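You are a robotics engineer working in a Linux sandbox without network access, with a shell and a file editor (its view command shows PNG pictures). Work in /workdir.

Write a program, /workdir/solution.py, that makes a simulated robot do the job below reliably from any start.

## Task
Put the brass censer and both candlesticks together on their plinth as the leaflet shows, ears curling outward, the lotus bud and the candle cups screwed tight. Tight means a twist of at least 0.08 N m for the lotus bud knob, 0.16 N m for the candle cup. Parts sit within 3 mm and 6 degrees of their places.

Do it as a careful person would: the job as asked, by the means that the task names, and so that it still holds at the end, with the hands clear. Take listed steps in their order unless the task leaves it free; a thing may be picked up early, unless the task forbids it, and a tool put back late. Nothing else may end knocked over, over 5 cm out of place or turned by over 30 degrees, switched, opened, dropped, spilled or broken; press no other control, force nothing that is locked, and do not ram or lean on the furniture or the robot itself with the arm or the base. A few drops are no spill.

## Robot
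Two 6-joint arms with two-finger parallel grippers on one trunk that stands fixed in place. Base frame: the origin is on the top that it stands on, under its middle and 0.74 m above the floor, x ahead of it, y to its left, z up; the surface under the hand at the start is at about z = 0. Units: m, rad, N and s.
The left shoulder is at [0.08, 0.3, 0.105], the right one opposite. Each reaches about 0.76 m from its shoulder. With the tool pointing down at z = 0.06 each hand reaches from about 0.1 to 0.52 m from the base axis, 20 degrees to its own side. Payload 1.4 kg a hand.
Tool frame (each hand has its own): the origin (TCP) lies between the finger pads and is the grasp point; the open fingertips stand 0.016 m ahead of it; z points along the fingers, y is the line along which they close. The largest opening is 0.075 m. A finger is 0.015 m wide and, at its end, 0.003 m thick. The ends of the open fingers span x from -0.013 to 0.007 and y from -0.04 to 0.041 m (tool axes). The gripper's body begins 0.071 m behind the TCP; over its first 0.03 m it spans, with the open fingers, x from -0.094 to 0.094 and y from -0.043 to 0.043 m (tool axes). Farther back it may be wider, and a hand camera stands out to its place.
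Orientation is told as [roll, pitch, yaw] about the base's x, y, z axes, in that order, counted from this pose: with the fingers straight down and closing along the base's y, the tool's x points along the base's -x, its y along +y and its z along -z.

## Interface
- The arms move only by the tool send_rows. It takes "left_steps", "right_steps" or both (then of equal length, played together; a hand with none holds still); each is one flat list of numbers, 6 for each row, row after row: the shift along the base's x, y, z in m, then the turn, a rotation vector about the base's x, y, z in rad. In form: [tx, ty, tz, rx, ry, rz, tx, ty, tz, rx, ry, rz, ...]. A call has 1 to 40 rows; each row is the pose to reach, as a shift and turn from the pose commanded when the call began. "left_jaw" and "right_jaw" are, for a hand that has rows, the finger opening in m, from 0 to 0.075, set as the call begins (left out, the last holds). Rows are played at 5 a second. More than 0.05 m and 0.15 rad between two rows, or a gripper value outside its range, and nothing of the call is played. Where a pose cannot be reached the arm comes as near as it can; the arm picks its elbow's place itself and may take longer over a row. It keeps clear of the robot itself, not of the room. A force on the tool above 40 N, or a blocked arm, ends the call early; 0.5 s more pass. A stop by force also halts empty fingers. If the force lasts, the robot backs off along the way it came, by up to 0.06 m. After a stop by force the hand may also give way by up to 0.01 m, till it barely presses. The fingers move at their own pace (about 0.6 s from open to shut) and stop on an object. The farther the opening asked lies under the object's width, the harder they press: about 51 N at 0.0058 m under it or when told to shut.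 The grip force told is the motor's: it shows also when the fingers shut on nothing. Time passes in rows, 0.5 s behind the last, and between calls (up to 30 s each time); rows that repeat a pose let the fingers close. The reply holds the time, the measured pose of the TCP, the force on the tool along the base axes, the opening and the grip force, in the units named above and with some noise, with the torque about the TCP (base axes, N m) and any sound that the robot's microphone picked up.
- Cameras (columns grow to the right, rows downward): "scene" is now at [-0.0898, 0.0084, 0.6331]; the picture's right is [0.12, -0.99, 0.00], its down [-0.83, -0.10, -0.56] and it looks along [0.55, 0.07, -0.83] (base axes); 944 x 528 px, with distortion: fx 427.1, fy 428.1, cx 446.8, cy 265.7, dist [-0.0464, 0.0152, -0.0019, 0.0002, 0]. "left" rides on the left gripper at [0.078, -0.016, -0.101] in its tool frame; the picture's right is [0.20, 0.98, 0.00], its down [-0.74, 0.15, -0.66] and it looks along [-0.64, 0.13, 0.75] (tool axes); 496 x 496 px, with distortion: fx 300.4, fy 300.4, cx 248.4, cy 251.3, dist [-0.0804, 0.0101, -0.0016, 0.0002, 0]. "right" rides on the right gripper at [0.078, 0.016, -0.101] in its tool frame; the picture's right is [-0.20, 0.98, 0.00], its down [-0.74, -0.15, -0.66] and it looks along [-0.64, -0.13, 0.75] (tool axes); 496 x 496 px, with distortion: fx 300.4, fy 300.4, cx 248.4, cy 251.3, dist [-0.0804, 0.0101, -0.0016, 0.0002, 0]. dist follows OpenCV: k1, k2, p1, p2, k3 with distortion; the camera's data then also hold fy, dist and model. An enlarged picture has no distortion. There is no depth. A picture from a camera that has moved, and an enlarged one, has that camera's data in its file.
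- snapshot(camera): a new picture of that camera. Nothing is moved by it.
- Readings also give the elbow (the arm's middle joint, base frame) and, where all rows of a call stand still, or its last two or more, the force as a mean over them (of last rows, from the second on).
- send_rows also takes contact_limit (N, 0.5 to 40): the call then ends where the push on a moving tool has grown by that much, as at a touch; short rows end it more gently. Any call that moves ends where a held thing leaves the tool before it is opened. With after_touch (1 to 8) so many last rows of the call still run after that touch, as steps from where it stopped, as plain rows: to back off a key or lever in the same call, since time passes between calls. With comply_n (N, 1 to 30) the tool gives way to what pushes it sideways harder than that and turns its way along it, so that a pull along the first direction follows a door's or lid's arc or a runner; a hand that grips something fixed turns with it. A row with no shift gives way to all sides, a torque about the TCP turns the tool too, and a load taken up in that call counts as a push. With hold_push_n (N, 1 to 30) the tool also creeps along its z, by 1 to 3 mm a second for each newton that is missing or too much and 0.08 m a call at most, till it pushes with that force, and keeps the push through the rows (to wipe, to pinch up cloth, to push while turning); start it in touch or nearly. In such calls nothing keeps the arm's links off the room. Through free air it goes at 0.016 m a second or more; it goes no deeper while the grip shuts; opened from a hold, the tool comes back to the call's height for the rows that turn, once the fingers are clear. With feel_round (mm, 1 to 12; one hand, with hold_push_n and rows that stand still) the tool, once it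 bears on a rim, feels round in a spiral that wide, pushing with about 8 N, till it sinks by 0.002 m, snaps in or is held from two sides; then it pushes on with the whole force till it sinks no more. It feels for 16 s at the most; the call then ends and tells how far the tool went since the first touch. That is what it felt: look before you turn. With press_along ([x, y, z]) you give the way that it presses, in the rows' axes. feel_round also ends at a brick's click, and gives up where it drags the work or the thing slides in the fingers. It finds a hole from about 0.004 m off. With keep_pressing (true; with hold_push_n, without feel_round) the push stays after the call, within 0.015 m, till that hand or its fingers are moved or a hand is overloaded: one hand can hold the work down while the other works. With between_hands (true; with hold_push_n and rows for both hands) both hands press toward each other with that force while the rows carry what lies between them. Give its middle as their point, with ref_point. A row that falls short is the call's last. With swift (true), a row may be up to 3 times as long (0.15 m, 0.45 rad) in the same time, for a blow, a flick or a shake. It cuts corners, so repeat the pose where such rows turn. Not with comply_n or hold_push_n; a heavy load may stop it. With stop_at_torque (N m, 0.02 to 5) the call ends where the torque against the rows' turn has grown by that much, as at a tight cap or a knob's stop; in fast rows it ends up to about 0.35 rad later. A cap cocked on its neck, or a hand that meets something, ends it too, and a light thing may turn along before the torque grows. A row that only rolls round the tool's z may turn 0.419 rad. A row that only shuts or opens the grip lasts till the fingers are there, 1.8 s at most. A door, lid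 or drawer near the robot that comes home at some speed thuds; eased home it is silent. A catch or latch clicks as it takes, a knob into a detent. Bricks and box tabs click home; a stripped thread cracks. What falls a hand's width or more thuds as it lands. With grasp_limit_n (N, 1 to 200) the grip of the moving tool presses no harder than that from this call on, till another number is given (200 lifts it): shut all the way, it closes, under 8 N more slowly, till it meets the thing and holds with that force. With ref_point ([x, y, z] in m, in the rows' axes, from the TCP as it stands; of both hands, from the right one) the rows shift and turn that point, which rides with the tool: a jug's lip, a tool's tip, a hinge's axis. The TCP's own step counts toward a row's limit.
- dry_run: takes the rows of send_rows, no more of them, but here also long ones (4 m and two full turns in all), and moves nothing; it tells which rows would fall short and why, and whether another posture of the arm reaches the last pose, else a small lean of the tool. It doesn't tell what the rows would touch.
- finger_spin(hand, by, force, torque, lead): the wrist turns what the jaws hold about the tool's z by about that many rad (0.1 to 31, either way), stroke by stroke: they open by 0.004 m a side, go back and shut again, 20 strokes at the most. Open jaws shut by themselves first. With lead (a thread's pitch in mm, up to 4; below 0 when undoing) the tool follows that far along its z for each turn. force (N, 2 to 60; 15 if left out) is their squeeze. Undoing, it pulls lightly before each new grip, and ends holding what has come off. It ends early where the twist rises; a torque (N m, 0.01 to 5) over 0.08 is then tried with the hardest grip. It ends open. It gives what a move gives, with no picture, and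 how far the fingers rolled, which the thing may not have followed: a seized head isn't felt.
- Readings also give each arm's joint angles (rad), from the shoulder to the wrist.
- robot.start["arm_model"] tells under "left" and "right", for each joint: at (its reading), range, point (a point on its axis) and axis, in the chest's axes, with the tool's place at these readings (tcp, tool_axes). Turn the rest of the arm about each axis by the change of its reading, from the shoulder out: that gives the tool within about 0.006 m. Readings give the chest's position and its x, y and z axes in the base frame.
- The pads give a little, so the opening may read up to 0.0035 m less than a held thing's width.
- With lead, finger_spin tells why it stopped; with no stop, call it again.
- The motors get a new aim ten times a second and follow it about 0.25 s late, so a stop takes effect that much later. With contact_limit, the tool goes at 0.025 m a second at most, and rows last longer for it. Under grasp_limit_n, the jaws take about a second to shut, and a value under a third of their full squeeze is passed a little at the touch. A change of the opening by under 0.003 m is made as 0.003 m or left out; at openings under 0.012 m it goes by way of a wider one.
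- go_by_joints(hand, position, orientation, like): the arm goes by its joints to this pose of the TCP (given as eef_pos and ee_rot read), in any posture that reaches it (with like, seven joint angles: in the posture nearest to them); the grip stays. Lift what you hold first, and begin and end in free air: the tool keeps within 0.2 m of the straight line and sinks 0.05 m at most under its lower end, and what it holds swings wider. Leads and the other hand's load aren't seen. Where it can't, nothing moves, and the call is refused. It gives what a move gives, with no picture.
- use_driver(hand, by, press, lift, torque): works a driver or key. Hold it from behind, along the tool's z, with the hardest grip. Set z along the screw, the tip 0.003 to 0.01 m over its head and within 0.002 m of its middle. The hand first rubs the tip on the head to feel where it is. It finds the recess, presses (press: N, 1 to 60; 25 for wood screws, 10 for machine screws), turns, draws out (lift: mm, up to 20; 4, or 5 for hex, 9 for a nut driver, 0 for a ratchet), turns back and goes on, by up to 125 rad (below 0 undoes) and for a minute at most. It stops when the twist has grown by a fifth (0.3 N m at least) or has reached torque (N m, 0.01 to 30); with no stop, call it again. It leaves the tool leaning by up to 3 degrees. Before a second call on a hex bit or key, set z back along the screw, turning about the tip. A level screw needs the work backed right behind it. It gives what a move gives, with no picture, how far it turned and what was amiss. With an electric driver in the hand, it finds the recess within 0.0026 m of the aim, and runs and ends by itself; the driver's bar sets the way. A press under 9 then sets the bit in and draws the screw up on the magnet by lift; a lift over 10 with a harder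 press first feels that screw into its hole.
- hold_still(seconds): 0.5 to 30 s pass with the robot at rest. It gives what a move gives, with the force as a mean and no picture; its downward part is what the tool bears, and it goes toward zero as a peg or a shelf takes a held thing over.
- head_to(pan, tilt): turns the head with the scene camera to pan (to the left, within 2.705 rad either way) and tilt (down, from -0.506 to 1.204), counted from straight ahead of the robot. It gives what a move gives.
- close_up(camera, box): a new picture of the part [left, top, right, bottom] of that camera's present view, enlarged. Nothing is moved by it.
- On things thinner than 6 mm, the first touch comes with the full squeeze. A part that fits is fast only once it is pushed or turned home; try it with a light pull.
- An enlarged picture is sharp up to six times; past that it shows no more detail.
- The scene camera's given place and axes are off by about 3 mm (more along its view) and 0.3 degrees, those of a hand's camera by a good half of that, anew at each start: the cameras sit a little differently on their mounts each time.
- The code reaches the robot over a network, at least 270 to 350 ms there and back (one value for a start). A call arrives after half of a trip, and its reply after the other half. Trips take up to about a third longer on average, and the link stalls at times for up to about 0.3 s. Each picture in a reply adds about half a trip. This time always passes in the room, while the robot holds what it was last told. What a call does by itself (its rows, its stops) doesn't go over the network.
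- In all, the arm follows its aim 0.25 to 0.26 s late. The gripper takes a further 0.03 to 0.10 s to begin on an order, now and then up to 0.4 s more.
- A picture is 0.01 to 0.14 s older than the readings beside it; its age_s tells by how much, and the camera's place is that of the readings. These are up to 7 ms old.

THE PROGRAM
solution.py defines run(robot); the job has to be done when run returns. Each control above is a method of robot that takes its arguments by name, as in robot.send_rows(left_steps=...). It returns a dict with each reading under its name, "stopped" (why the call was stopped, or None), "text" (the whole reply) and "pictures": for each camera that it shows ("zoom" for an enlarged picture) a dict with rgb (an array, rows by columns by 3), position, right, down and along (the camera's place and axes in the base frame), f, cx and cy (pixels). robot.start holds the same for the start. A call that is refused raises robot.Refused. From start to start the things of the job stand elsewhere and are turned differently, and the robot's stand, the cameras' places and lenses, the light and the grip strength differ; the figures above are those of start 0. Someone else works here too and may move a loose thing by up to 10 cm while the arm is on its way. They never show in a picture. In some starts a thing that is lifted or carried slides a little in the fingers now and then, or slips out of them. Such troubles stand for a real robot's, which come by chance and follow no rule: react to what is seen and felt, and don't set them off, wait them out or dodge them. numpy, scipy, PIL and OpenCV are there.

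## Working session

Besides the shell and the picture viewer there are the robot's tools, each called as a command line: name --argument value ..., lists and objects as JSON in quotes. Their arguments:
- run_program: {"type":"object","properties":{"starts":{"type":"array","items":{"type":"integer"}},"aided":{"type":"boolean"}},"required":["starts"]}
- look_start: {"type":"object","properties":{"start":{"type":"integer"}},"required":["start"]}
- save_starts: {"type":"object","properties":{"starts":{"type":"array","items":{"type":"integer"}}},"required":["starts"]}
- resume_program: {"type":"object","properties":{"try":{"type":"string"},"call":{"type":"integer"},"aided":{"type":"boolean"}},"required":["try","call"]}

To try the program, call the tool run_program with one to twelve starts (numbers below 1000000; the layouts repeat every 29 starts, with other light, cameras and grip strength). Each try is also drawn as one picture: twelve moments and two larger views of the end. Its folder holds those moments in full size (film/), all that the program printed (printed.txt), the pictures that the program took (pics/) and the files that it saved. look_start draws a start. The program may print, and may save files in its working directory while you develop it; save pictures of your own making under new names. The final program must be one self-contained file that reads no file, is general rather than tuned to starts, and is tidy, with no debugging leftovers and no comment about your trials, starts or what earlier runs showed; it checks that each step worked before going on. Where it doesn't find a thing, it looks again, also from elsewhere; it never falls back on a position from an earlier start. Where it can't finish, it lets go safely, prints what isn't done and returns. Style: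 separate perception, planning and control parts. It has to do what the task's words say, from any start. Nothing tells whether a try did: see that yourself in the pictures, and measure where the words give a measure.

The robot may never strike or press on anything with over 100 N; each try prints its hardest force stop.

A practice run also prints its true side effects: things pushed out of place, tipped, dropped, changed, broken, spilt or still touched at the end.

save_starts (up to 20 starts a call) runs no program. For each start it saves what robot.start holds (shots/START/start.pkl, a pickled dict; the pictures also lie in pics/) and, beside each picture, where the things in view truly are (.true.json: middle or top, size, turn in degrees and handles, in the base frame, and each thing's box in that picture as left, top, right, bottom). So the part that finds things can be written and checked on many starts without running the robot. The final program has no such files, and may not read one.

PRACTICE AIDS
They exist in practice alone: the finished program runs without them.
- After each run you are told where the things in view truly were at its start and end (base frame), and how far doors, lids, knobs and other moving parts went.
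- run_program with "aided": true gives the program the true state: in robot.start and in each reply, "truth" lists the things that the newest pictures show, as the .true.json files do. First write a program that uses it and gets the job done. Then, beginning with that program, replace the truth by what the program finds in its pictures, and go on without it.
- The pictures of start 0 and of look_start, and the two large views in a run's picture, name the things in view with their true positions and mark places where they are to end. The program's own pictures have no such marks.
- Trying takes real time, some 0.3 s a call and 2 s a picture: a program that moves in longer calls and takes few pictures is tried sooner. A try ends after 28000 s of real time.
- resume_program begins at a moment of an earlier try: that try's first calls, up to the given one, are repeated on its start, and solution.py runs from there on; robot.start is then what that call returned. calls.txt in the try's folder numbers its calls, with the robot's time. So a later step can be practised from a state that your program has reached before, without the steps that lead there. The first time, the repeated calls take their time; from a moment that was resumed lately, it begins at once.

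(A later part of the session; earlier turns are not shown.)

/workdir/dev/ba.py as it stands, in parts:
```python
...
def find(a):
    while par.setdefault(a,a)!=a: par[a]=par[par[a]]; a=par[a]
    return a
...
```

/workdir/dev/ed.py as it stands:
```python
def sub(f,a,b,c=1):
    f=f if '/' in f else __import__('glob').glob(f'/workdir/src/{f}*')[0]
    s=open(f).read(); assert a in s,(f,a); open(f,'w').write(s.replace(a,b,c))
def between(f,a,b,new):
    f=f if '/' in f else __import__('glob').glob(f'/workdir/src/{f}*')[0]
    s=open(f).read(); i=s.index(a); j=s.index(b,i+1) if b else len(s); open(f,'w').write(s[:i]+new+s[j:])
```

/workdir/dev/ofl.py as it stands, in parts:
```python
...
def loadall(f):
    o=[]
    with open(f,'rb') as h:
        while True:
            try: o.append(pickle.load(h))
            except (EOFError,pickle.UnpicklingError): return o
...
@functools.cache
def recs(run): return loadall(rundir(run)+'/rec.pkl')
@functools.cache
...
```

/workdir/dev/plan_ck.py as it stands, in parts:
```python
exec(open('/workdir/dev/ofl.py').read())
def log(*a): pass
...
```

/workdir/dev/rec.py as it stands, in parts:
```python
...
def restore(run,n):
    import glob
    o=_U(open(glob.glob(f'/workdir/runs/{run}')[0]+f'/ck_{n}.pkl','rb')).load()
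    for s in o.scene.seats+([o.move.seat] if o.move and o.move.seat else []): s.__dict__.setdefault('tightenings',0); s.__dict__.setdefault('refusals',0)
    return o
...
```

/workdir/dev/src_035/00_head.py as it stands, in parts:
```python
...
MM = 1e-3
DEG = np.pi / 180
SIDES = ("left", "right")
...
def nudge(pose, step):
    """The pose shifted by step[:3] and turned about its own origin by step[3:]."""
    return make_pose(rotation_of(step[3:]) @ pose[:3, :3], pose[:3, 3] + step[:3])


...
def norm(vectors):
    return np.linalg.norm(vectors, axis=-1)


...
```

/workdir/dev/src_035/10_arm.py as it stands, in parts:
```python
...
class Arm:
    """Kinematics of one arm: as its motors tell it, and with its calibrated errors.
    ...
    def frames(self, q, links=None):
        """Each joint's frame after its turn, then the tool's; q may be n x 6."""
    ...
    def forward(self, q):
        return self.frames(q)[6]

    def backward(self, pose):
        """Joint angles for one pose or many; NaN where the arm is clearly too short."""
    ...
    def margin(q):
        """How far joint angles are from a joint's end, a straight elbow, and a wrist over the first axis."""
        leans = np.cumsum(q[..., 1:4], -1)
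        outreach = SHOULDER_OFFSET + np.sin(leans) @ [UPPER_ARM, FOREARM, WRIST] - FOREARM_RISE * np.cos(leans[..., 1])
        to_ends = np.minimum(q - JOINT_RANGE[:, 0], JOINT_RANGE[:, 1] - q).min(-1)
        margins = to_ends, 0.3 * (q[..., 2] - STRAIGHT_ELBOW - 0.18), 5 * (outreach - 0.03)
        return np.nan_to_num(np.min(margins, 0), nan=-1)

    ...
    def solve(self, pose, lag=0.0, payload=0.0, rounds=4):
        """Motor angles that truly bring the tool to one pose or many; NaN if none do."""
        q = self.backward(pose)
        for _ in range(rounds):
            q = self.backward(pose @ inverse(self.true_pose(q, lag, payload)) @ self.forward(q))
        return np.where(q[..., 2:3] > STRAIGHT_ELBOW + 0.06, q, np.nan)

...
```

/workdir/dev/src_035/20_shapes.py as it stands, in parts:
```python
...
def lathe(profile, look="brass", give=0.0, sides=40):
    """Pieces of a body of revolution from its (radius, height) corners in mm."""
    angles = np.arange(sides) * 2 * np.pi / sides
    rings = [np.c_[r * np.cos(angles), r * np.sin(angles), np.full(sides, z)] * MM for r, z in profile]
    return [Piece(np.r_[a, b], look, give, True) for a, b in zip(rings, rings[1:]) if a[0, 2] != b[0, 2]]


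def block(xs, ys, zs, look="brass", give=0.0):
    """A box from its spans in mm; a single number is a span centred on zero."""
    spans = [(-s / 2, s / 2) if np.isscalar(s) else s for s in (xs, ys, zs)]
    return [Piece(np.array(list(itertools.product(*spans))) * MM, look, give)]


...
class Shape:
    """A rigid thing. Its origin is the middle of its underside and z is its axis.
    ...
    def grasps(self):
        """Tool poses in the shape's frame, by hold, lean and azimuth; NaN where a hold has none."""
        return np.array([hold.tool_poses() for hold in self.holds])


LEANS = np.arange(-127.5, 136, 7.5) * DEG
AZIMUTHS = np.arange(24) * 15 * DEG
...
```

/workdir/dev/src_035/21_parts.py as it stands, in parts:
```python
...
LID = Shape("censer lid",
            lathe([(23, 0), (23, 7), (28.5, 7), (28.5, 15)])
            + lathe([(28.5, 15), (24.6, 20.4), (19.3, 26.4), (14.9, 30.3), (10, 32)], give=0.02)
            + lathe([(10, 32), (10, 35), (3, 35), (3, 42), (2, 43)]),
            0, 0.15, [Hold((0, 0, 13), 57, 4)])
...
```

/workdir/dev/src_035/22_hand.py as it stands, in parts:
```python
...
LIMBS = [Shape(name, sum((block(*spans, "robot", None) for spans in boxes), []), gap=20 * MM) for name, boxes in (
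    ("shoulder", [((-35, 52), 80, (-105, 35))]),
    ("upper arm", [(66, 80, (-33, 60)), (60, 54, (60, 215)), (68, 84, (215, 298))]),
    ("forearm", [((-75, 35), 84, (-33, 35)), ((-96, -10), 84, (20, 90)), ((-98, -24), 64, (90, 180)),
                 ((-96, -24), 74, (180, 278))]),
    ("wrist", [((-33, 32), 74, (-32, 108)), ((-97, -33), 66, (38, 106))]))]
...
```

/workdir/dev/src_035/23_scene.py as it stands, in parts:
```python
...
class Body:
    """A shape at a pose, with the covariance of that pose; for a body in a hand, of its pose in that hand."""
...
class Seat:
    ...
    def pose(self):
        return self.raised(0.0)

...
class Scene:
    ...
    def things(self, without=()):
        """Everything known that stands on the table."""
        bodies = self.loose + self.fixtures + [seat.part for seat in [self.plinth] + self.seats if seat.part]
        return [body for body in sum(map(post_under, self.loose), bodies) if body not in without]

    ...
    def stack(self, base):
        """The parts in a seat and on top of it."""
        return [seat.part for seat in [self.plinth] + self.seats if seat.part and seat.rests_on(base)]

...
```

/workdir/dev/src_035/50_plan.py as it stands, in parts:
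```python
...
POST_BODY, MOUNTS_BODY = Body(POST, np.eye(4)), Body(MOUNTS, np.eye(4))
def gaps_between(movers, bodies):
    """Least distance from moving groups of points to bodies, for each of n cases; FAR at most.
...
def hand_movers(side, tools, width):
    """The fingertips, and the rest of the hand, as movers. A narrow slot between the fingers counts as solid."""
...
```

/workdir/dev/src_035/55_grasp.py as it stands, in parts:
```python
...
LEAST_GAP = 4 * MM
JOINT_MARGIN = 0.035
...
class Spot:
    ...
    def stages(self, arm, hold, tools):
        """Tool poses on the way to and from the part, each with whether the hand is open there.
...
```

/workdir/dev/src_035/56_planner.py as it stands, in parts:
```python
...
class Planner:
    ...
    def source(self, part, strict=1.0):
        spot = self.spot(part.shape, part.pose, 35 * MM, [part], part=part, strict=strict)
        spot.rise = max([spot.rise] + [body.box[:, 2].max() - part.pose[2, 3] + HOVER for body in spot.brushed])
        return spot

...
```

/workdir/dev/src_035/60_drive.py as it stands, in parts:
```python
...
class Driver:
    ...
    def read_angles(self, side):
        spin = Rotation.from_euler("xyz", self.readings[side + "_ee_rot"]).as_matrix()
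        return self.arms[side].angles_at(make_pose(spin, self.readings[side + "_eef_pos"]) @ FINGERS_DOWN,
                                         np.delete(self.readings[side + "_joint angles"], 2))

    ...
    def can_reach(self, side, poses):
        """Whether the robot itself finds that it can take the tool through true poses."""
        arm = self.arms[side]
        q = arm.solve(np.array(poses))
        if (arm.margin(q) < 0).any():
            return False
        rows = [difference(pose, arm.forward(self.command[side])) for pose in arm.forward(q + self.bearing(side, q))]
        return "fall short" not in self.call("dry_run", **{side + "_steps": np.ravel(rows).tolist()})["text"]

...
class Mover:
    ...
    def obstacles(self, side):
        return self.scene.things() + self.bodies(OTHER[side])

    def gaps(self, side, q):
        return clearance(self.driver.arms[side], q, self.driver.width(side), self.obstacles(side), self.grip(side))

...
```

```bash
cd /workdir && cat > /tmp/d1.py <<'E'
exec(open('/workdir/dev/ofl.py').read())
for run,n in(('037_start159',319),('032_start101',282),('030_start72',299)):
    job=restore(run,n); sc,pl,A=job.scene,job.planner,job.driver.arms
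    lid=[p for p in sc.loose if p.shape is LID][0]
    print(run,'lid',lid.pose[:3,3].round(4),'base err',A['right'].errors[:6].round(4))
    print(' near',[(b.shape.name,b.pose[:3,3].round(3)) for b in sc.things([lid]) if norm(b.pose[:2,3]-lid.pose[:2,3])<0.2])
    pl.shunned=[]
    for strict in(1,0.6,0.35,0.1):
        s=pl.source(lid,strict)
        for side,arm in A.items():
            g=sorted(s.grasps(arm),key=lambda g:g.cost)
            print('  strict',strict,side,len(g),[(LID.holds.index(x.hold),round(np.arccos(-x.pose[2,2])/DEG),round(x.cost,1)) for x in g[:5]])
    arm=A['right']; s=pl.source(lid,0.1)
    for hold,G in zip(LID.holds,LID.grasps):
        tools=(s.pose@G).reshape(-1,4,4); st=s.stages(arm,hold,tools)
        M=[];Gp=[]
        for poses,opened in st:
            q=arm.solve(poses,rounds=2); m=arm.margin(q); M.append(m); g=np.full(len(q),np.nan); ok=m>-0.2
            if ok.any(): g[ok]=s.gaps(arm,q[ok],hold,opened)
            Gp.append(g)
        M=np.array(M);Gp=np.array(Gp); best=np.argsort(-np.nan_to_num(np.minimum(M.min(0)/JOINT_MARGIN,Gp.min(0)/LEAST_GAP),nan=-9))[:5]
        for i in best: print('    ',np.unravel_index(i,G.shape[:2]),'margins',M[:,i].round(3),'gaps',(Gp[:,i]*1e3).round(1))
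print(LEANS/DEG,len(AZIMUTHS))
E
python3 /tmp/d1.py; grep -n "POST\b" src/22_hand.py src/21_parts.py src/23_scene.py | head; grep -n "class Hold" -A40 src/2*.py | cut -d- -f3- | head -80
```

```text
037_start159 lid [ 0.05   -0.1561  0.0008] base err [-0.0074 -0.0016  0.0004 -0.0001 -0.0162 -0.0109]
 near [('censer ear', array([ 0.165, -0.154,  0.005])), ('censer ear', array([ 0.122, -0.169,  0.005])), ('ear block', array([ 0.165, -0.154,  0.   ])), ('ear block', array([ 0.122, -0.169,  0.   ]))]
  strict 1 left 1 [(0, 52, np.float64(1.2))]
  strict 1 right 0 []
  strict 0.6 left 2 [(0, 52, np.float64(1.2)), (0, 45, np.float64(2.5))]
  strict 0.6 right 0 []
  strict 0.35 left 2 [(0, 52, np.float64(1.2)), (0, 45, np.float64(2.5))]
  strict 0.35 right 0 []
  strict 0.1 left 2 [(0, 52, np.float64(1.2)), (0, 45, np.float64(2.5))]
  strict 0.1 right 7 [(0, 15, np.float64(36.1)), (0, 0, np.float64(36.2)), (0, 8, np.float64(36.2)), (0, 8, np.float64(36.2)), (0, 15, np.float64(36.2))]
     (np.int64(14), np.int64(4)) margins [0.367 0.283 0.218 0.281 0.202] gaps [ 1.   1.  10.1 10.1  5.1]
     (np.int64(15), np.int64(3)) margins [0.452 0.364 0.295 0.361 0.28 ] gaps [1.  5.  8.9 6.9 9.9]
     (np.int64(17), np.int64(4)) margins [0.56  0.467 0.4   0.467 0.378] gaps [1.  1.  4.2 4.2 1. ]
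     (np.int64(15), np.int64(4)) margins [0.437 0.35  0.282 0.348 0.267] gaps [ 1.   1.  10.1 10.1  1. ]
     (np.int64(16), np.int64(4)) margins [0.502 0.412 0.343 0.41  0.326] gaps [5.1 1.  8.9 8.9 5.1]
032_start101 lid [ 0.0518 -0.1574  0.0005] base err [-0.0052 -0.0038 -0.0002  0.003  -0.0177 -0.0083]
 near [('censer ear', array([ 0.167, -0.155,  0.005])), ('censer ear', array([ 0.125, -0.17 ,  0.005])), ('ear block', array([ 0.167, -0.155,  0.   ])), ('ear block', array([ 0.125, -0.17 ,  0.   ]))]
  strict 1 left 1 [(0, 52, np.float64(1.6))]
  strict 1 right 3 [(0, 8, np.float64(1.6)), (0, 15, np.float64(1.7)), (0, 23, np.float64(1.8))]
  strict 0.6 left 2 [(0, 52, np.float64(1.6)), (0, 45, np.float64(3.6))]
  strict 0.6 right 4 [(0, 8, np.float64(1.6)), (0, 15, np.float64(1.7)), (0, 23, np.float64(1.8)), (0, 0, np.float64(4.5))]
  strict 0.35 left 2 [(0, 52, np.float64(1.6)), (0, 45, np.float64(3.6))]
  strict 0.35 right 4 [(0, 8, np.float64(1.6)), (0, 15, np.float64(1.7)), (0, 23, np.float64(1.8)), (0, 0, np.float64(4.5))]
  strict 0.1 left 2 [(0, 52, np.float64(1.6)), (0, 45, np.float64(3.6))]
  strict 0.1 right 6 [(0, 8, np.float64(1.6)), (0, 15, np.float64(1.7)), (0, 23, np.float64(1.8)), (0, 0, np.float64(4.5)), (0, 8, np.float64(36.2))]
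     (np.int64(16), np.int64(4)) margins [0.497 0.407 0.338 0.405 0.321] gaps [ 5.1  5.1 12.3 11.2  5.1]
     (np.int64(15), np.int64(4)) margins [0.431 0.345 0.277 0.342 0.261] gaps [ 5.1  5.1 12.5 12.5  5.1]
     (np.int64(14), np.int64(4)) margins [0.361 0.277 0.212 0.275 0.196] gaps [ 5.1  5.1 12.5 12.5  5.1]
     (np.int64(17), np.int64(4)) margins [0.555 0.462 0.395 0.462 0.373] gaps [2.9 4.6 5.1 5.1 5.1]
     (np.int64(15), np.int64(3)) margins [0.446 0.358 0.289 0.355 0.274] gaps [1.  4.4 8.1 6.2 9. ]
030_start72 lid [ 0.0517 -0.1573  0.0008] base err [-0.0052 -0.0029 -0.0009  0.0015 -0.0179 -0.0098]
 near [('censer ear', array([ 0.166, -0.155,  0.005])), ('censer ear', array([ 0.124, -0.17 ,  0.005])), ('ear block', array([ 0.166, -0.155,  0.   ])), ('ear block', array([ 0.124, -0.17 ,  0.   ]))]
  strict 1 left 1 [(0, 52, np.float64(1.6))]
  strict 1 right 3 [(0, 8, np.float64(1.6)), (0, 15, np.float64(1.7)), (0, 23, np.float64(1.8))]
  strict 0.6 left 2 [(0, 52, np.float64(1.6)), (0, 45, np.float64(3.9))]
  strict 0.6 right 4 [(0, 8, np.float64(1.6)), (0, 15, np.float64(1.7)), (0, 23, np.float64(1.8)), (0, 0, np.float64(5.9))]
  strict 0.35 left 2 [(0, 52, np.float64(1.6)), (0, 45, np.float64(3.9))]
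  strict 0.35 right 4 [(0, 8, np.float64(1.6)), (0, 15, np.float64(1.7)), (0, 23, np.float64(1.8)), (0, 0, np.float64(5.9))]
  strict 0.1 left 2 [(0, 52, np.float64(1.6)), (0, 45, np.float64(3.9))]
  strict 0.1 right 6 [(0, 8, np.float64(1.6)), (0, 15, np.float64(1.7)), (0, 23, np.float64(1.8)), (0, 0, np.float64(5.9)), (0, 8, np.float64(36.2))]
     (np.int64(14), np.int64(4)) margins [0.352 0.269 0.204 0.267 0.187] gaps [ 5.1  5.1 13.8 13.9  5.1]
     (np.int64(15), np.int64(4)) margins [0.422 0.336 0.268 0.333 0.253] gaps [ 5.1  5.1 13.9 13.9  5.1]
     (np.int64(16), np.int64(4)) margins [0.486 0.397 0.328 0.395 0.312] gaps [ 5.1  5.1 10.7 10.6  5.1]
     (np.int64(17), np.int64(4)) margins [0.544 0.451 0.384 0.451 0.363] gaps [2.5 4.1 4.2 4.2 4.2]
     (np.int64(15), np.int64(3)) margins [0.438 0.35  0.281 0.347 0.266] gaps [1.  4.  7.7 5.9 8.5]
[-127.5 -120.  -112.5 -105.   -97.5  -90.   -82.5  -75.   -67.5  -60.   -52.5  -45.   -37.5  -30.   -22.5  -15.    -7.5    0.     7.5   15.    22.5   30.    37.5   45.    52.5   60.    67.5   75.    82.5   90.    97.5
  105.   112.5  120.   127.5  135. ] 24
src/21_parts.py:66:EAR_POST = Shape("ear block", block(56, 32, (0, 5), "wood") + block(25, 24, (5, 26), "wood"), np.pi)
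src/21_parts.py:67:POST = Shape("camera post", lathe([(66, 0), (66, 34)], "robot", None, 12)
src/23_scene.py:28:    return [Body(EAR_POST, standing(*part.pose[:2, 3], 0, yaw_of(part.pose)))]
src/20_shapes.py:146:class Hold:
    """A place to grip a shape, in mm.

    point lies midway between the two pads, which are width apart. The fingers' ends
    reach depth below it. every is the turn (degrees) between the azimuths that fit.
    give is by how many degrees the pads turn the part as they shut; at a slanted hold that is more.
    The fingers come in at opening, and leave at parting.
    """

    def __init__(self, point, width, depth, every=15, cost=0.0, slanted=False):
        self.point, self.width, self.depth = np.array(point) * MM, width * MM, depth * MM
        self.fits = (np.round(AZIMUTHS / DEG) - 90 * slanted) % every == 0
        self.opening = min(WIDE_OPEN, self.width + 18 * MM)
        self.parting = self.width + 11 * MM if slanted else self.opening
        self.cost, self.slanted, self.give = cost, slanted, 4.0 if slanted else 1.2

    def tool_pose(self, lean, azimuth):
        """The tool in the shape's frame, leaning from the shape's axis toward azimuth."""
        pad = shift((self.depth - 6 * MM) * np.sin(lean), 0,
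                    max(self.depth * np.cos(lean), min(self.depth, 7 * MM)) - FINGER_END)
        return shift(*self.point) @ turn(2, azimuth) @ turn(1, -lean) @ FINGERS_DOWN @ pad

    def tool_poses(self):
        poses = np.array([self.tool_pose(lean, AZIMUTHS) for lean in LEANS])
        poses[:, ~self.fits] = np.nan
        return poses


def bar(rungs, thickness):
    """A flat curved bar from rungs across it, each (x, z, x, z) in mm."""
    return sum((plate(np.reshape([a, b], (4, 2)), thickness) for a, b in zip(rungs, rungs[1:])), [])


def disc(x, z, radius, thickness):
    angles = np.arange(24) * np.pi / 12
    return plate(np.c_[x + radius * np.cos(angles), z + radius * np.sin(angles)], thickness)
```

```bash
cd /workdir && grep -n "def distance" -B22 -A16 src/20_shapes.py; sed -n 60,75p src/21_parts.py; cat > /tmp/d2.py <<'E'
exec(open('/workdir/dev/ofl.py').read())
for run,n in(('037_start159',319),('032_start101',282)):
    job=restore(run,n); sc,pl,A=job.scene,job.planner,job.driver.arms
    lid=[p for p in sc.loose if p.shape is LID][0]; pl.shunned=[]
    arm=A['right']; s=pl.source(lid,0.1); hold=LID.holds[0]
    for idx in((14,4),(15,4),(16,4)):
        tool=(s.pose@LID.grasps[0][idx])[None]
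        for poses,opened in s.stages(arm,hold,tool):
            q=arm.solve(poses,rounds=2); fr=arm.frames(q,arm.true_links); w=hold.opening if opened else hold.width
            tips,hand=hand_movers('right',fr[6],w); limbs=[(fr[j],c,-4*MM) for j in(1,2,3) for c in LIMBS[j].clusters]
            out=[(round(gaps_between(m,[b])[0]*1e3,1),nm,b.shape.name) for nm,m in(('tips',tips),('hand',hand),('limbs',limbs)) for b in s.obstacles['right']+[POST_BODY,MOUNTS_BODY,Body(LIMBS[0],fr[0]),Body(LIMBS[1],fr[1])] if not(nm=='limbs' and b.shape in LIMBS[:2])]
            print(run,idx,opened,round(s.gaps(arm,q,hold,opened)[0]*1e3,1),[(float(a),b,c) for a,b,c in sorted(out)[:3]])
E
python3 /tmp/d2.py
```

```text
1-# =============================================================================
2-# Models: the parts and the gripper
3-# =============================================================================
4-
5-class Piece:
6-    """A convex piece of a shape.
7-
8-    look names its material. give tells how far (as a share of its radius) its
9-    outline may lie inside the model, as on flutes; None keeps it out of fits.
10-    """
11-
12-    def __init__(self, corners, look="brass", give=0.0, round_=False):
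13-        self.corners, self.look, self.give, self.round = np.asarray(corners, float), look, give, round_
14-
15-    @functools.cached_property
16-    def planes(self):
17-        return np.unique(ConvexHull(self.corners).equations.round(7), axis=0)
18-
19:    def distance(self, points):
20-        """At least how far points are from the piece; negative inside it."""
21-        return (points @ self.planes[:, :3].T + self.planes[:, 3]).max(-1)
22-
23-    def skin(self, gap):
24-        """Points about gap apart all over the surface."""
25-        points = [self.corners]
26-        for a, b, c in self.corners[ConvexHull(self.corners).simplices]:
27-            steps = int(2 * norm(np.array([b - a, c - b, a - c])).max() / gap) + 1
28-            i, j = np.tril_indices(steps + 1)
29-            points.append(a + np.outer(i / steps, b - a) + np.outer(j / steps, c - b))
30-        points = np.concatenate(points)
31-        kept = np.unique(np.round(points / gap).astype(int), axis=0, return_index=True)[1]
32-        return points[np.union1d(kept, np.arange(8 * (len(self.corners) <= 16)))]
33-
34-
35-def lathe(profile, look="brass", give=0.0, sides=40):
--
86-        return [make_pose(Rotation.align_vectors([-UP], [down])[0].as_matrix(), UP * (arms @ down).max())
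87-                @ shift(*-self.centre) for down in downs]
88-
89-    def turned(self, rest, step):
90-        """A rest turned about the vertical in steps, through all the ways in which it looks different."""
91-        span = self.period if abs(rest[2, 2]) > 0.999 else 2 * np.pi
92-        return turn(2, np.arange(0, max(span - 1e-6, 1e-6), step)) @ rest
93-
94-    @functools.cached_property
95-    def field(self):
96-        """Distances to the shape on a grid around it: first corner, cell size, values."""
97-        cell = max(1.25 * MM, (np.prod(self.high - self.low + 0.03) / 3e5) ** (1 / 3))
98-        corner = self.low - 0.015
99-        filled = np.zeros(np.ceil((self.high + 0.015 - corner) / cell).astype(int) + 1, bool)
100-        for piece in self.pieces:
101-            spans = tuple(slice(int(a), int(b) + 2) for a, b in
102-                          zip((piece.corners.min(0) - corner) / cell, (piece.corners.max(0) - corner) / cell))
103-            points = np.moveaxis(np.mgrid[spans], 0, -1) * cell + corner
104-            filled[spans] |= piece.distance(points) < 0.4 * cell
105-        cells = np.where(filled, 1 - distance_transform_edt(filled), distance_transform_edt(~filled))
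106-        return corner, cell, (cells * cell).astype(np.float32)
107-
108:    def distance(self, points):
109-        """How far points in the shape's frame are from it; negative inside it."""
110-        if len(self.pieces) <= 2 and not self.pieces[0].round:
111-            return np.min([piece.distance(points) for piece in self.pieces], 0)
112-        corner, cell, values = self.field
113-        place = (points - corner) / cell
114-        within = np.clip(place, 0, np.array(values.shape) - 1)
115-        index = (within + 0.5).astype(int)
116-        near = values[index[..., 0], index[..., 1], index[..., 2]]
117-        return np.copysign(np.hypot(near, norm(place - within) * cell), near)
118-
119-    @functools.cached_property
120-    def clusters(self):
121-        """The surface as groups of points: (middle, radius, points) for each."""
122-        groups = [piece.skin(self.gap) for piece in self.pieces]
123-        if self.holds:
124-            groups = [np.concatenate(groups)]
             lathe([(12.5, 0), (12.5, 3), (8.5, 6), (8.5, 16), (11.5, 19), (8.5, 22), (8.5, 32),
                    (12.5, 35), (12.5, 38)]),
             0, 0.08, [Hold((0, 0, 36.5), 25, 13), Hold((0, 0, 21), 24, 7, cost=0.6)])
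CUP = Shape("candle cup", lathe([(11.5, 0), (11.5, 3), (9, 5), (9, 8.5), (13.5, 13.5), (13.7, 28), (17, 32), (17, 34)]),
            0, 0.08, [Hold((0, 0, 33), 34, 12), Hold((0, 0, 26), 33, 7, cost=0.6)])
TENON = Shape("tenon", block(8, 6.5, (3, 18)))
EAR_POST = Shape("ear block", block(56, 32, (0, 5), "wood") + block(25, 24, (5, 26), "wood"), np.pi)
POST = Shape("camera post", lathe([(66, 0), (66, 34)], "robot", None, 12)
             + block((-76, 41), 82, (30, 700), "robot", None))
PARTS = (STAND, BOWL, LID, KNOB, EAR, FOOT, STEM, PAN, NECK, CUP)


037_start159 (14, 4) True 1.0 [(1.0, 'hand', 'camera post'), (3.3, 'limbs', 'arm mounts'), (8.0, 'tips', 'ear block')]
037_start159 (14, 4) True 1.0 [(1.0, 'hand', 'camera post'), (3.7, 'limbs', 'arm mounts'), (11.0, 'tips', 'ear block')]
037_start159 (14, 4) False 10.1 [(5.3, 'limbs', 'arm mounts'), (10.1, 'hand', 'camera post'), (22.1, 'hand', 'censer ear')]
037_start159 (14, 4) False 10.1 [(4.5, 'limbs', 'arm mounts'), (10.1, 'hand', 'camera post'), (15.8, 'tips', 'ear block')]
037_start159 (14, 4) True 5.1 [(3.9, 'limbs', 'arm mounts'), (5.1, 'hand', 'camera post'), (20.0, 'hand', 'censer ear')]
037_start159 (15, 4) True 1.0 [(1.0, 'hand', 'camera post'), (7.3, 'tips', 'ear block'), (7.4, 'limbs', 'arm mounts')]
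037_start159 (15, 4) True 1.0 [(1.0, 'hand', 'camera post'), (7.9, 'limbs', 'arm mounts'), (13.5, 'tips', 'ear block')]
037_start159 (15, 4) False 10.1 [(6.6, 'limbs', 'arm mounts'), (10.1, 'hand', 'camera post'), (18.0, 'limbs', 'camera post')]
037_start159 (15, 4) False 10.1 [(7.4, 'limbs', 'arm mounts'), (10.1, 'hand', 'camera post'), (17.3, 'tips', 'ear block')]
037_start159 (15, 4) True 1.0 [(1.0, 'hand', 'camera post'), (7.7, 'limbs', 'arm mounts'), (20.3, 'tips', 'censer ear')]
037_start159 (16, 4) True 5.1 [(4.3, 'limbs', 'arm mounts'), (5.1, 'hand', 'camera post'), (7.4, 'tips', 'ear block')]
037_start159 (16, 4) True 1.0 [(1.0, 'hand', 'camera post'), (3.6, 'limbs', 'arm mounts'), (12.3, 'limbs', 'camera post')]
037_start159 (16, 4) False 8.9 [(2.8, 'limbs', 'arm mounts'), (8.9, 'limbs', 'camera post'), (12.5, 'hand', 'camera post')]
037_start159 (16, 4) False 8.9 [(3.4, 'limbs', 'arm mounts'), (8.9, 'limbs', 'camera post'), (12.5, 'hand', 'camera post')]
037_start159 (16, 4) True 5.1 [(3.2, 'limbs', 'arm mounts'), (5.1, 'hand', 'camera post'), (12.3, 'limbs', 'camera post')]
032_start101 (14, 4) True 5.1 [(3.0, 'limbs', 'arm mounts'), (5.1, 'hand', 'camera post'), (7.4, 'hand', 'censer ear')]
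032_start101 (14, 4) True 5.1 [(3.3, 'limbs', 'arm mounts'), (5.1, 'hand', 'camera post'), (10.6, 'tips', 'ear block')]
032_start101 (14, 4) False 12.5 [(5.0, 'limbs', 'arm mounts'), (12.5, 'hand', 'camera post'), (22.0, 'hand', 'censer ear')]
032_start101 (14, 4) False 12.5 [(4.2, 'limbs', 'arm mounts'), (12.5, 'hand', 'camera post'), (15.5, 'tips', 'ear block')]
032_start101 (14, 4) True 5.1 [(3.5, 'limbs', 'arm mounts'), (5.1, 'hand', 'camera post'), (19.9, 'tips', 'censer ear')]
032_start101 (15, 4) True 5.1 [(5.1, 'hand', 'camera post'), (7.1, 'limbs', 'arm mounts'), (7.7, 'hand', 'censer ear')]
032_start101 (15, 4) True 5.1 [(5.1, 'hand', 'camera post'), (7.0, 'limbs', 'arm mounts'), (13.2, 'tips', 'ear block')]
032_start101 (15, 4) False 12.5 [(5.9, 'limbs', 'arm mounts'), (12.5, 'hand', 'camera post'), (19.8, 'limbs', 'camera post')]
032_start101 (15, 4) False 12.5 [(6.4, 'limbs', 'arm mounts'), (12.5, 'hand', 'camera post'), (17.6, 'tips', 'ear block')]
032_start101 (15, 4) True 5.1 [(5.1, 'hand', 'camera post'), (6.7, 'limbs', 'arm mounts'), (20.2, 'tips', 'censer ear')]
032_start101 (16, 4) True 5.1 [(3.6, 'limbs', 'arm mounts'), (5.1, 'hand', 'camera post'), (7.8, 'tips', 'ear block')]
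032_start101 (16, 4) True 5.1 [(2.9, 'limbs', 'arm mounts'), (5.1, 'hand', 'camera post'), (12.3, 'limbs', 'camera post')]
032_start101 (16, 4) False 12.3 [(2.1, 'limbs', 'arm mounts'), (12.3, 'limbs', 'camera post'), (12.5, 'hand', 'camera post')]
032_start101 (16, 4) False 11.2 [(2.6, 'limbs', 'arm mounts'), (12.3, 'limbs', 'camera post'), (12.5, 'hand', 'camera post')]
032_start101 (16, 4) True 5.1 [(2.4, 'limbs', 'arm mounts'), (5.1, 'hand', 'camera post'), (12.8, 'limbs', 'camera post')]
```

```bash
cd /workdir && sed -n 35,88p src/20_shapes.py; sed -n 119,145p src/20_shapes.py; grep -n "POST\b\|POST_BODY" src/*.py; grep -n "def norm" -A3 src/00_head.py; ls runs | grep -E "^03[0-5]" | tr '\n' ' '; nproc
```

```text
def lathe(profile, look="brass", give=0.0, sides=40):
    """Pieces of a body of revolution from its (radius, height) corners in mm."""
    angles = np.arange(sides) * 2 * np.pi / sides
    rings = [np.c_[r * np.cos(angles), r * np.sin(angles), np.full(sides, z)] * MM for r, z in profile]
    return [Piece(np.r_[a, b], look, give, True) for a, b in zip(rings, rings[1:]) if a[0, 2] != b[0, 2]]


def block(xs, ys, zs, look="brass", give=0.0):
    """A box from its spans in mm; a single number is a span centred on zero."""
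    spans = [(-s / 2, s / 2) if np.isscalar(s) else s for s in (xs, ys, zs)]
    return [Piece(np.array(list(itertools.product(*spans))) * MM, look, give)]


def plate(outline, thickness):
    """A convex outline of (x, z) corners in mm, made thick along y."""
    return [Piece(np.array([(x, y, z) for x, z in outline for y in (-thickness / 2, thickness / 2)]) * MM)]


class Shape:
    """A rigid thing. Its origin is the middle of its underside and z is its axis.

    period is the turn about z after which it looks the same; 0 if it is round.
    """

    def __init__(self, name, pieces, period=0.0, mass=0.0, holds=(), gap=6 * MM):
        self.name, self.pieces, self.period, self.mass, self.holds, self.gap = name, pieces, period, mass, holds, gap
        self.corners = np.concatenate([piece.corners for piece in pieces])
        self.low, self.high = self.corners.min(0), self.corners.max(0)
        self.middle = (self.low + self.high) / 2
        self.radius = norm(self.corners - self.middle).max()
        self.box = np.array(list(itertools.product(*zip(self.low, self.high))))
        self.look = pieces[0].look

    def centre(self):
        """About where its weight acts."""
        return np.average([piece.corners.mean(0) for piece in self.pieces], 0,
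                          [ConvexHull(piece.corners).volume for piece in self.pieces])

    def rests(self):
        """The different poses in which it can lie on a level top, its centre over the origin."""
        arms = self.corners - self.centre
        rocking = rotation_of([0.02, 0.03, 0.01]) @ np.array(list(itertools.product((-1, 1), repeat=3))).T * 1.5 * DEG
        downs = []
        for down in sorted(ConvexHull(self.corners).equations[:, :3], key=lambda normal: normal[2]):
            twins = down * [[1, 1, 1], [-1, -1, 1] if self.period == np.pi else [1, 1, 1]]
            known = any(abs(other[2] - down[2]) < 0.1 if self.period == 0 else (twins @ other).max() > 0.95
                        for other in downs)
            if not known and (arms @ unit(down + rocking.T).T).max(0).min() > (arms @ down).max() - 0.01 * MM:
                downs.append(down)
        return [make_pose(Rotation.align_vectors([-UP], [down])[0].as_matrix(), UP * (arms @ down).max())
                @ shift(*-self.centre) for down in downs]

    def clusters(self):
        """The surface as groups of points: (middle, radius, points) for each."""
        groups = [piece.skin(self.gap) for piece in self.pieces]
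        if self.holds:
            groups = [np.concatenate(groups)]
        return [(g.mean(0), norm(g - g.mean(0)).max(), g) for g in groups]

    def filling(self):
        """Some points spread evenly through its brass."""
        points = np.random.default_rng(0).uniform(self.low, self.high, (6000, 3))
        inside = np.min([piece.distance(points) for piece in self.pieces if piece.look == "brass"], 0) < -0.5 * MM
        return points[inside][:100]

    def grasps(self):
        """Tool poses in the shape's frame, by hold, lean and azimuth; NaN where a hold has none."""
        return np.array([hold.tool_poses() for hold in self.holds])


LEANS = np.arange(-127.5, 136, 7.5) * DEG
AZIMUTHS = np.arange(24) * 15 * DEG
FINGER_END = 15.5 * MM
WIDE_OPEN = 75 * MM


src/21_parts.py:66:EAR_POST = Shape("ear block", block(56, 32, (0, 5), "wood") + block(25, 24, (5, 26), "wood"), np.pi)
src/21_parts.py:67:POST = Shape("camera post", lathe([(66, 0), (66, 34)], "robot", None, 12)
src/23_scene.py:28:    return [Body(EAR_POST, standing(*part.pose[:2, 3], 0, yaw_of(part.pose)))]
src/50_plan.py:7:POST_BODY, MOUNTS_BODY = Body(POST, np.eye(4)), Body(MOUNTS, np.eye(4))
src/50_plan.py:52:    gaps = np.min([gaps_between(tips + hand + load + limbs, [POST_BODY] + [b for b in obstacles if b not in stout]),
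src/56_planner.py:215:                       for body in self.scene.things([part]) + [POST_BODY]], 0) - part.shape.high[0]
src/75_hands.py:121:        side, mouth = grip.side, standing(*spot.pose[:2, 3], EAR_POST.high[2] / 2, yaw_of(spot.pose))
94:def norm(vectors):
95-    return np.linalg.norm(vectors, axis=-1)
96-
97-
030_start55 030_start60 030_start68 030_start69 030_start71 030_start72 030_start77 030_start78 030_start83 030_start91 031_start83 032_start100 032_start101 032_start107 032_start112 032_start80 032_start86 032_start89 032_start93 032_start97 032_start98 033_start116 033_start117 033_start119 033_start120 033_start121 033_start123 033_start124 033_start125 033_start128 033_start131 034_start132 034_start133 034_start134 034_start135 034_start137 034_start139 034_start140 034_start142 034_start143 034_start147 035_start116 035_start120 035_start123 035_start131 035_start134 035_start135 035_start139 035_start143 2
```

```bash
cd /workdir && rm -rf /tmp/src_old && cp -r src /tmp/src_old && python3 - <<'E'
exec(open('dev/ed.py').read())
sub('20','''LEANS = np.arange(-127.5''','''class Post(Shape):
    """A square column on a round foot. It is too tall for a fine grid, so its distances are worked out."""

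    def distance(self, points):
        foot, column = (piece.corners for piece in self.pieces)
        beyond = (np.stack([norm(points[..., :2]) - foot[:, 0].max(), points[..., 2] - foot[:, 2].max()], -1),
                  np.maximum(column.min(0) - points, points - column.max(0)))
        return np.min([norm(np.maximum(out, 0)) + np.minimum(out.max(-1), 0) for out in beyond], 0)


LEANS = np.arange(-127.5''')
sub('21','''POST = Shape("camera post", lathe([(66, 0), (66, 34)], "robot", None, 12)
             + block((-76, 41), 82, (30, 700), "robot", None))''','''POST = Post("camera post", lathe([(66, 0), (66, 34)], "robot") + block((-76, 41), 82, (30, 700), "robot"))''')
E
python3 /tmp/d1.py | grep -v margins; python3 /tmp/d2.py | grep True | cut -c1-110 | head -9
```

```text
037_start159 lid [ 0.05   -0.1561  0.0008] base err [-0.0074 -0.0016  0.0004 -0.0001 -0.0162 -0.0109]
 near [('censer ear', array([ 0.165, -0.154,  0.005])), ('censer ear', array([ 0.122, -0.169,  0.005])), ('ear block', array([ 0.165, -0.154,  0.   ])), ('ear block', array([ 0.122, -0.169,  0.   ]))]
  strict 1 left 1 [(0, 52, np.float64(2.3))]
  strict 1 right 0 []
  strict 0.6 left 2 [(0, 52, np.float64(2.3)), (0, 45, np.float64(2.6))]
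  strict 0.6 right 0 []
  strict 0.35 left 2 [(0, 52, np.float64(2.3)), (0, 45, np.float64(2.6))]
  strict 0.35 right 2 [(0, 0, np.float64(12.0)), (0, 15, np.float64(17.9))]
  strict 0.1 left 2 [(0, 52, np.float64(2.3)), (0, 45, np.float64(2.6))]
  strict 0.1 right 7 [(0, 0, np.float64(12.0)), (0, 15, np.float64(17.9)), (0, 23, np.float64(20.6)), (0, 8, np.float64(22.8)), (0, 15, np.float64(36.1))]
032_start101 lid [ 0.0518 -0.1574  0.0005] base err [-0.0052 -0.0038 -0.0002  0.003  -0.0177 -0.0083]
 near [('censer ear', array([ 0.167, -0.155,  0.005])), ('censer ear', array([ 0.125, -0.17 ,  0.005])), ('ear block', array([ 0.167, -0.155,  0.   ])), ('ear block', array([ 0.125, -0.17 ,  0.   ]))]
  strict 1 left 1 [(0, 52, np.float64(1.6))]
  strict 1 right 0 []
  strict 0.6 left 2 [(0, 52, np.float64(1.6)), (0, 45, np.float64(3.7))]
  strict 0.6 right 4 [(0, 0, np.float64(4.5)), (0, 23, np.float64(5.0)), (0, 8, np.float64(5.3)), (0, 15, np.float64(5.4))]
  strict 0.35 left 2 [(0, 52, np.float64(1.6)), (0, 45, np.float64(3.7))]
  strict 0.35 right 4 [(0, 0, np.float64(4.5)), (0, 23, np.float64(5.0)), (0, 8, np.float64(5.3)), (0, 15, np.float64(5.4))]
  strict 0.1 left 2 [(0, 52, np.float64(1.6)), (0, 45, np.float64(3.7))]
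  strict 0.1 right 6 [(0, 0, np.float64(4.5)), (0, 23, np.float64(5.0)), (0, 8, np.float64(5.3)), (0, 15, np.float64(5.4)), (0, 8, np.float64(36.2))]
030_start72 lid [ 0.0517 -0.1573  0.0008] base err [-0.0052 -0.0029 -0.0009  0.0015 -0.0179 -0.0098]
 near [('censer ear', array([ 0.166, -0.155,  0.005])), ('censer ear', array([ 0.124, -0.17 ,  0.005])), ('ear block', array([ 0.166, -0.155,  0.   ])), ('ear block', array([ 0.124, -0.17 ,  0.   ]))]
  strict 1 left 1 [(0, 52, np.float64(1.6))]
  strict 1 right 0 []
  strict 0.6 left 2 [(0, 52, np.float64(1.6)), (0, 45, np.float64(3.9))]
  strict 0.6 right 4 [(0, 15, np.float64(2.6)), (0, 8, np.float64(2.6)), (0, 23, np.float64(2.7)), (0, 0, np.float64(5.9))]
  strict 0.35 left 2 [(0, 52, np.float64(1.6)), (0, 45, np.float64(3.9))]
  strict 0.35 right 4 [(0, 15, np.float64(2.6)), (0, 8, np.float64(2.6)), (0, 23, np.float64(2.7)), (0, 0, np.float64(5.9))]
  strict 0.1 left 2 [(0, 52, np.float64(1.6)), (0, 45, np.float64(3.9))]
  strict 0.1 right 6 [(0, 15, np.float64(2.6)), (0, 8, np.float64(2.6)), (0, 23, np.float64(2.7)), (0, 0, np.float64(5.9)), (0, 8, np.float64(36.2))]
[-127.5 -120.  -112.5 -105.   -97.5  -90.   -82.5  -75.   -67.5  -60.   -52.5  -45.   -37.5  -30.   -22.5  -15.    -7.5    0.     7.5   15.    22.5   30.    37.5   45.    52.5   60.    67.5   75.    82.5   90.    97.5
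  105.   112.5  120.   127.5  135. ] 24
037_start159 (14, 4) True 1.5 [(1.5, 'hand', 'camera post'), (3.3, 'limbs', 'arm mounts'), (8.0, 'tips', 'ear 
037_start159 (14, 4) True 1.3 [(1.3, 'hand', 'camera post'), (3.7, 'limbs', 'arm mounts'), (11.0, 'tips', 'ear
037_start159 (14, 4) True 1.9 [(1.9, 'hand', 'camera post'), (3.9, 'limbs', 'arm mounts'), (20.0, 'hand', 'cen
037_start159 (15, 4) True 1.4 [(1.4, 'hand', 'camera post'), (7.3, 'tips', 'ear block'), (7.4, 'limbs', 'arm m
037_start159 (15, 4) True 1.6 [(1.6, 'hand', 'camera post'), (7.9, 'limbs', 'arm mounts'), (13.5, 'tips', 'ear
037_start159 (15, 4) True 1.4 [(1.4, 'hand', 'camera post'), (7.7, 'limbs', 'arm mounts'), (20.3, 'tips', 'cen
037_start159 (16, 4) True 2.3 [(2.3, 'hand', 'camera post'), (4.3, 'limbs', 'arm mounts'), (7.4, 'tips', 'ear 
037_start159 (16, 4) True 1.3 [(1.3, 'hand', 'camera post'), (3.6, 'limbs', 'arm mounts'), (10.4, 'limbs', 'ca
037_start159 (16, 4) True 2.4 [(2.4, 'hand', 'camera post'), (3.2, 'limbs', 'arm mounts'), (11.7, 'limbs', 'ca
```

```bash
cd /workdir && grep -n "def difference" -A6 src/00_head.py; grep -n "def nudge" -A8 src/00_head.py; grep -n "def told\|def read_pose\|eef_pos" -B1 -A3 src/60_drive.py | head -50; cat > /tmp/d3.py <<'E'
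exec(open('/workdir/dev/ofl.py').read())
A={s:Arm(s) for s in SIDES}; out=[]
for run in sorted(glob.glob('/workdir/runs/0[23]*')):
    if not os.path.exists(run+'/rec.pkl') or int(os.path.basename(run)[:3])<24: continue
    last=None
    for r in loadall(run+'/rec.pkl'):
        if r['name']=='dry_run' and last is not None:
            side='left' if 'left_steps' in r['args'] else 'right'; arm=A[side]
            here=arm.forward(np.delete(np.array(last[side+'_joint angles']),2))
            rows=np.reshape(r['args'][side+'_steps'],(-1,6))
            poses=np.array([nudge(here,row) for row in rows]); q=arm.backward(poses)
            if np.isnan(q).any(): continue
            fr=arm.frames(q); w=last[side+'_width']
            tips,hand=hand_movers(side,fr[6],w); limbs=[(fr[j],c,-4*MM) for j in(1,2,3) for c in LIMBS[j].clusters]
            gh,gl=gaps_between(tips+hand,[POST_BODY]),gaps_between(limbs,[POST_BODY])
            t=r['reply']['text']; bad='fall short' in t
            if min(gh.min(),gl.min())<0.02 or bad:
                i=t.find('fall short'); out.append((round(min(gh.min(),gl.min())*1e3,1),os.path.basename(run),r['n'],side,(gh*1e3).round(1),(gl*1e3).round(1),poses[0,:3,3].round(3),t[i+11:i+90] if bad else 'ok'))
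        if side_ok:=('left_joint angles' in r['reply']): last=r['reply']
for o in sorted(out,key=lambda o:o[0]): print(*o)
E
python3 /tmp/d3.py 2>&1 | cut -c1-200 | head -70
```

```text
88:def difference(pose, origin):
89-    """The step that nudges origin onto pose."""
90-    spin = Rotation.from_matrix(pose[:3, :3] @ origin[:3, :3].T).as_rotvec()
91-    return np.r_[pose[:3, 3] - origin[:3, 3], spin]
92-
93-
94-def norm(vectors):
83:def nudge(pose, step):
84-    """The pose shifted by step[:3] and turned about its own origin by step[3:]."""
85-    return make_pose(rotation_of(step[3:]) @ pose[:3, :3], pose[:3, 3] + step[:3])
86-
87-
88-def difference(pose, origin):
89-    """The step that nudges origin onto pose."""
90-    spin = Rotation.from_matrix(pose[:3, :3] @ origin[:3, :3].T).as_rotvec()
91-    return np.r_[pose[:3, 3] - origin[:3, 3], spin]
58-        spin = Rotation.from_euler("xyz", self.readings[side + "_ee_rot"]).as_matrix()
59:        return self.arms[side].angles_at(make_pose(spin, self.readings[side + "_eef_pos"]) @ FINGERS_DOWN,
60-                                         np.delete(self.readings[side + "_joint angles"], 2))
61-
62-    def frames(self, side):
--
76-            raise Trouble(f"the robot refused {name}: {refusal}") from refusal
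77:        if "left_eef_pos" in reply:
78-            self.readings = reply
79-            for side in SIDES:
80-                self.note_angles(side, self.read_angles(side), (passed or {}).get(side, []))
4.7 032_start101 571 left [18.3 18.4] [4.7 5.3] [ 0.116 -0.178  0.059] ok
5.4 032_start97 310 right [ 5.4 16.4] [ 9.8 10. ] [ 0.121 -0.053  0.022] ok
6.3 037_start159 339 left [16.7 21.7] [6.3 6.9] [ 0.044 -0.155  0.039]  row 1, 2 (row 1: the arm would meet the robot's body; short by 0.005 m and 0.0
6.3 037_start159 359 left [17.7 22.7] [6.3 7. ] [ 0.043 -0.156  0.038]  row 1, 2 (row 1: the arm would meet the robot's body; short by 0.006 m and 0.0
6.6 033_start117 339 left [ 6.6 22. ] [8.  8.5] [0.138 0.084 0.019] ok
6.7 026_start12 750 right [6.7 7.3] [7.9 8.5] [ 0.039 -0.125  0.066] ok
6.7 037_start159 299 left [18.4 25.3] [6.7 7.1] [ 0.043 -0.159  0.037]  row 1, 2 (row 1: the arm would meet the robot's body; short by 0.007 m and 0.0
6.8 032_start101 276 left [18.1 24.6] [6.8 7.3] [ 0.044 -0.157  0.041]  row 1, 2 (row 1: the arm would meet the robot's body; short by 0.007 m and 0.0
6.9 032_start101 282 left [18.  24.1] [6.9 7.4] [ 0.044 -0.157  0.039]  row 1, 2 (row 1: the arm would meet the robot's body; short by 0.007 m and 0.0
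7.2 030_start72 293 left [18.7 24.3] [7.2 7.6] [ 0.044 -0.157  0.038]  row 1, 2 (row 1: the arm would meet the robot's body; short by 0.009 m and 0.0
7.2 030_start72 299 left [19.2 24.5] [7.2 7.5] [ 0.043 -0.157  0.037]  row 1, 2 (row 1: the arm would meet the robot's body; short by 0.009 m and 0.0
7.3 032_start93 108 left [7.3 7.6] [15.6 16. ] [0.109 0.002 0.053] ok
7.6 025_start35 323 left [12.  11.6] [7.6 7.6] [ 0.146 -0.019  0.032] ok
7.7 037_start159 273 left [19.4 23.4] [7.7 8.3] [ 0.045 -0.156  0.04 ]  row 1, 2 (row 1: the arm would meet the robot's body; short by 0.006 m and 0.0
7.7 037_start159 280 left [19.  23.6] [7.7 8.3] [ 0.045 -0.156  0.037]  row 1, 2 (row 1: the arm would meet the robot's body; short by 0.005 m and 0.0
7.7 037_start159 319 left [18.5 22.7] [7.7 8.3] [ 0.045 -0.155  0.037]  row 1, 2 (row 1: the arm would meet the robot's body; short by 0.005 m and 0.0
8.0 027_start43 294 left [19.3 22.6] [8.  8.5] [ 0.047 -0.155  0.039]  row 1, 2 (row 1: the arm would meet the robot's body; short by 0.004 m and 0.0
8.1 027_start44 335 left [8.1 8.6] [17.1 17.8] [ 0.09  -0.103  0.038] ok
8.2 025_start35 100 left [8.2 8.4] [18.9 19.1] [0.111 0.004 0.052] ok
8.4 030_start72 318 right [8.4 9. ] [15.9 16.7] [ 0.06  -0.16   0.033] ok
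8.6 025_start11 321 right [40. 40.] [8.6 8.9] [0.22  0.08  0.031] ok
8.6 027_start43 302 right [8.6 9.8] [29.5 30.1] [ 0.061 -0.164  0.032] ok
9.0 035_start131 286 left [9.  9.5] [16.5 17.3] [ 0.09  -0.105  0.04 ] ok
9.4 028_start39 451 left [ 9.4 17.3] [40. 40.] [ 0.094 -0.045  0.022] ok
9.7 026_start15 291 left [9.7 9.9] [16.4 16.9] [ 0.09  -0.106  0.039] ok
9.7 032_start101 301 right [ 9.7 10.3] [17.8 18.5] [ 0.062 -0.161  0.029] ok
9.8 032_start93 352 left [23.  24.3] [ 9.8 17.5] [0.144 0.041 0.029] ok
9.9 035_start139 503 left [40. 40.] [ 9.9 10.5] [ 0.114 -0.15   0.06 ] ok
10.2 028_start26 281 right [10.3 10.2] [17.1 19.1] [0.029 0.131 0.031] ok
10.5 033_start131 275 left [10.5 10.8] [16.9 17.5] [ 0.091 -0.105  0.036] ok
10.8 030_start91 718 left [10.8 10.8] [17.6 17.8] [ 0.077 -0.087  0.067] ok
11.4 027_start20 299 left [11.4 11.8] [40. 40.] [ 0.106 -0.072  0.03 ] ok
11.9 030_start55 291 right [11.9 12. ] [17.9 19.4] [0.029 0.134 0.032] ok
12.0 026_start62 716 left [12.  12.3] [16.4 16.6] [ 0.077 -0.089  0.062] ok
12.5 025_start27 538 right [12.5 13.1] [14.5 15.1] [ 0.131 -0.118  0.091] ok
12.9 032_start80 353 right [13.4 12.9] [20.3 20.4] [0.147 0.089 0.024] ok
13.3 025_start27 343 right [24.3 24.3] [13.3 14. ] [0.145 0.028 0.03 ] ok
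13.4 030_start91 367 left [13.4 29.9] [16.6 17.6] [0.139 0.071 0.026] ok
13.6 028_start49 362 left [13.6 13.9] [40. 40.] [ 0.109 -0.07   0.033] ok
14.1 032_start86 519 right [14.1 14.8] [14.6 15.5] [ 0.102 -0.158  0.064] ok
14.3 035_start120 449 left [14.3 33.9] [18.8 19.5] [0.141 0.072 0.018] ok
14.4 032_start107 344 left [14.4 14.9] [40. 40.] [ 0.111 -0.069  0.032] ok
15.1 033_start128 179 left [15.1 15.4] [17.4 17.7] [0.098 0.07  0.104] ok
15.5 026_start62 335 left [15.5 24.2] [22.5 23.2] [0.135 0.077 0.021] ok
15.6 033_start120 761 left [15.6 15.6] [31.1 31.7] [ 0.079 -0.092  0.065] ok
15.7 035_start120 819 left [15.7 15.8] [31.5 32.1] [ 0.08  -0.091  0.061] ok
15.8 025_start27 502 left [15.8 16.7] [37.4 40. ] [ 0.158 -0.087  0.061] ok
16.1 027_start28 540 right [21.8 22.1] [16.1 18.3] [ 0.098 -0.156  0.071] ok
16.3 030_start71 262 right [40. 40.] [16.3 17.8] [0.169 0.24  0.087] ok
16.9 032_start100 361 left [16.9 17.2] [23.2 23.4] [0.169 0.037 0.027] ok
17.0 032_start93 521 left [40. 40.] [17.  17.2] [ 0.142 -0.186  0.063] ok
18.0 025_start13 372 left [18.  18.2] [24.3 24.5] [0.172 0.037 0.028] ok
18.3 025_start35 491 left [40. 40.] [18.3 18.5] [ 0.143 -0.183  0.06 ] ok
18.5 027_start16 503 left [28.7 29. ] [18.5 18.9] [ 0.116 -0.04   0.054] ok
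18.8 033_start128 755 right [18.8 19.4] [23.1 23.7] [ 0.03  -0.128  0.066] ok
19.0 030_start78 284 left [19.3 19. ] [28.2 28.9] [ 0.049 -0.131  0.033] ok
19.2 027_start28 801 right [40. 40.] [19.2 19.5] [0.155 0.237 0.051] ok
19.6 028_start57 541 right [19.6 20. ] [23.6 24.9] [ 0.105 -0.152  0.069] ok
19.7 026_start12 174 left [19.7 20.3] [22.8 23.4] [0.102 0.077 0.107] ok
19.7 030_start68 343 left [20.3 19.7] [39.2 39.7] [ 0.123 -0.101  0.031] ok
```

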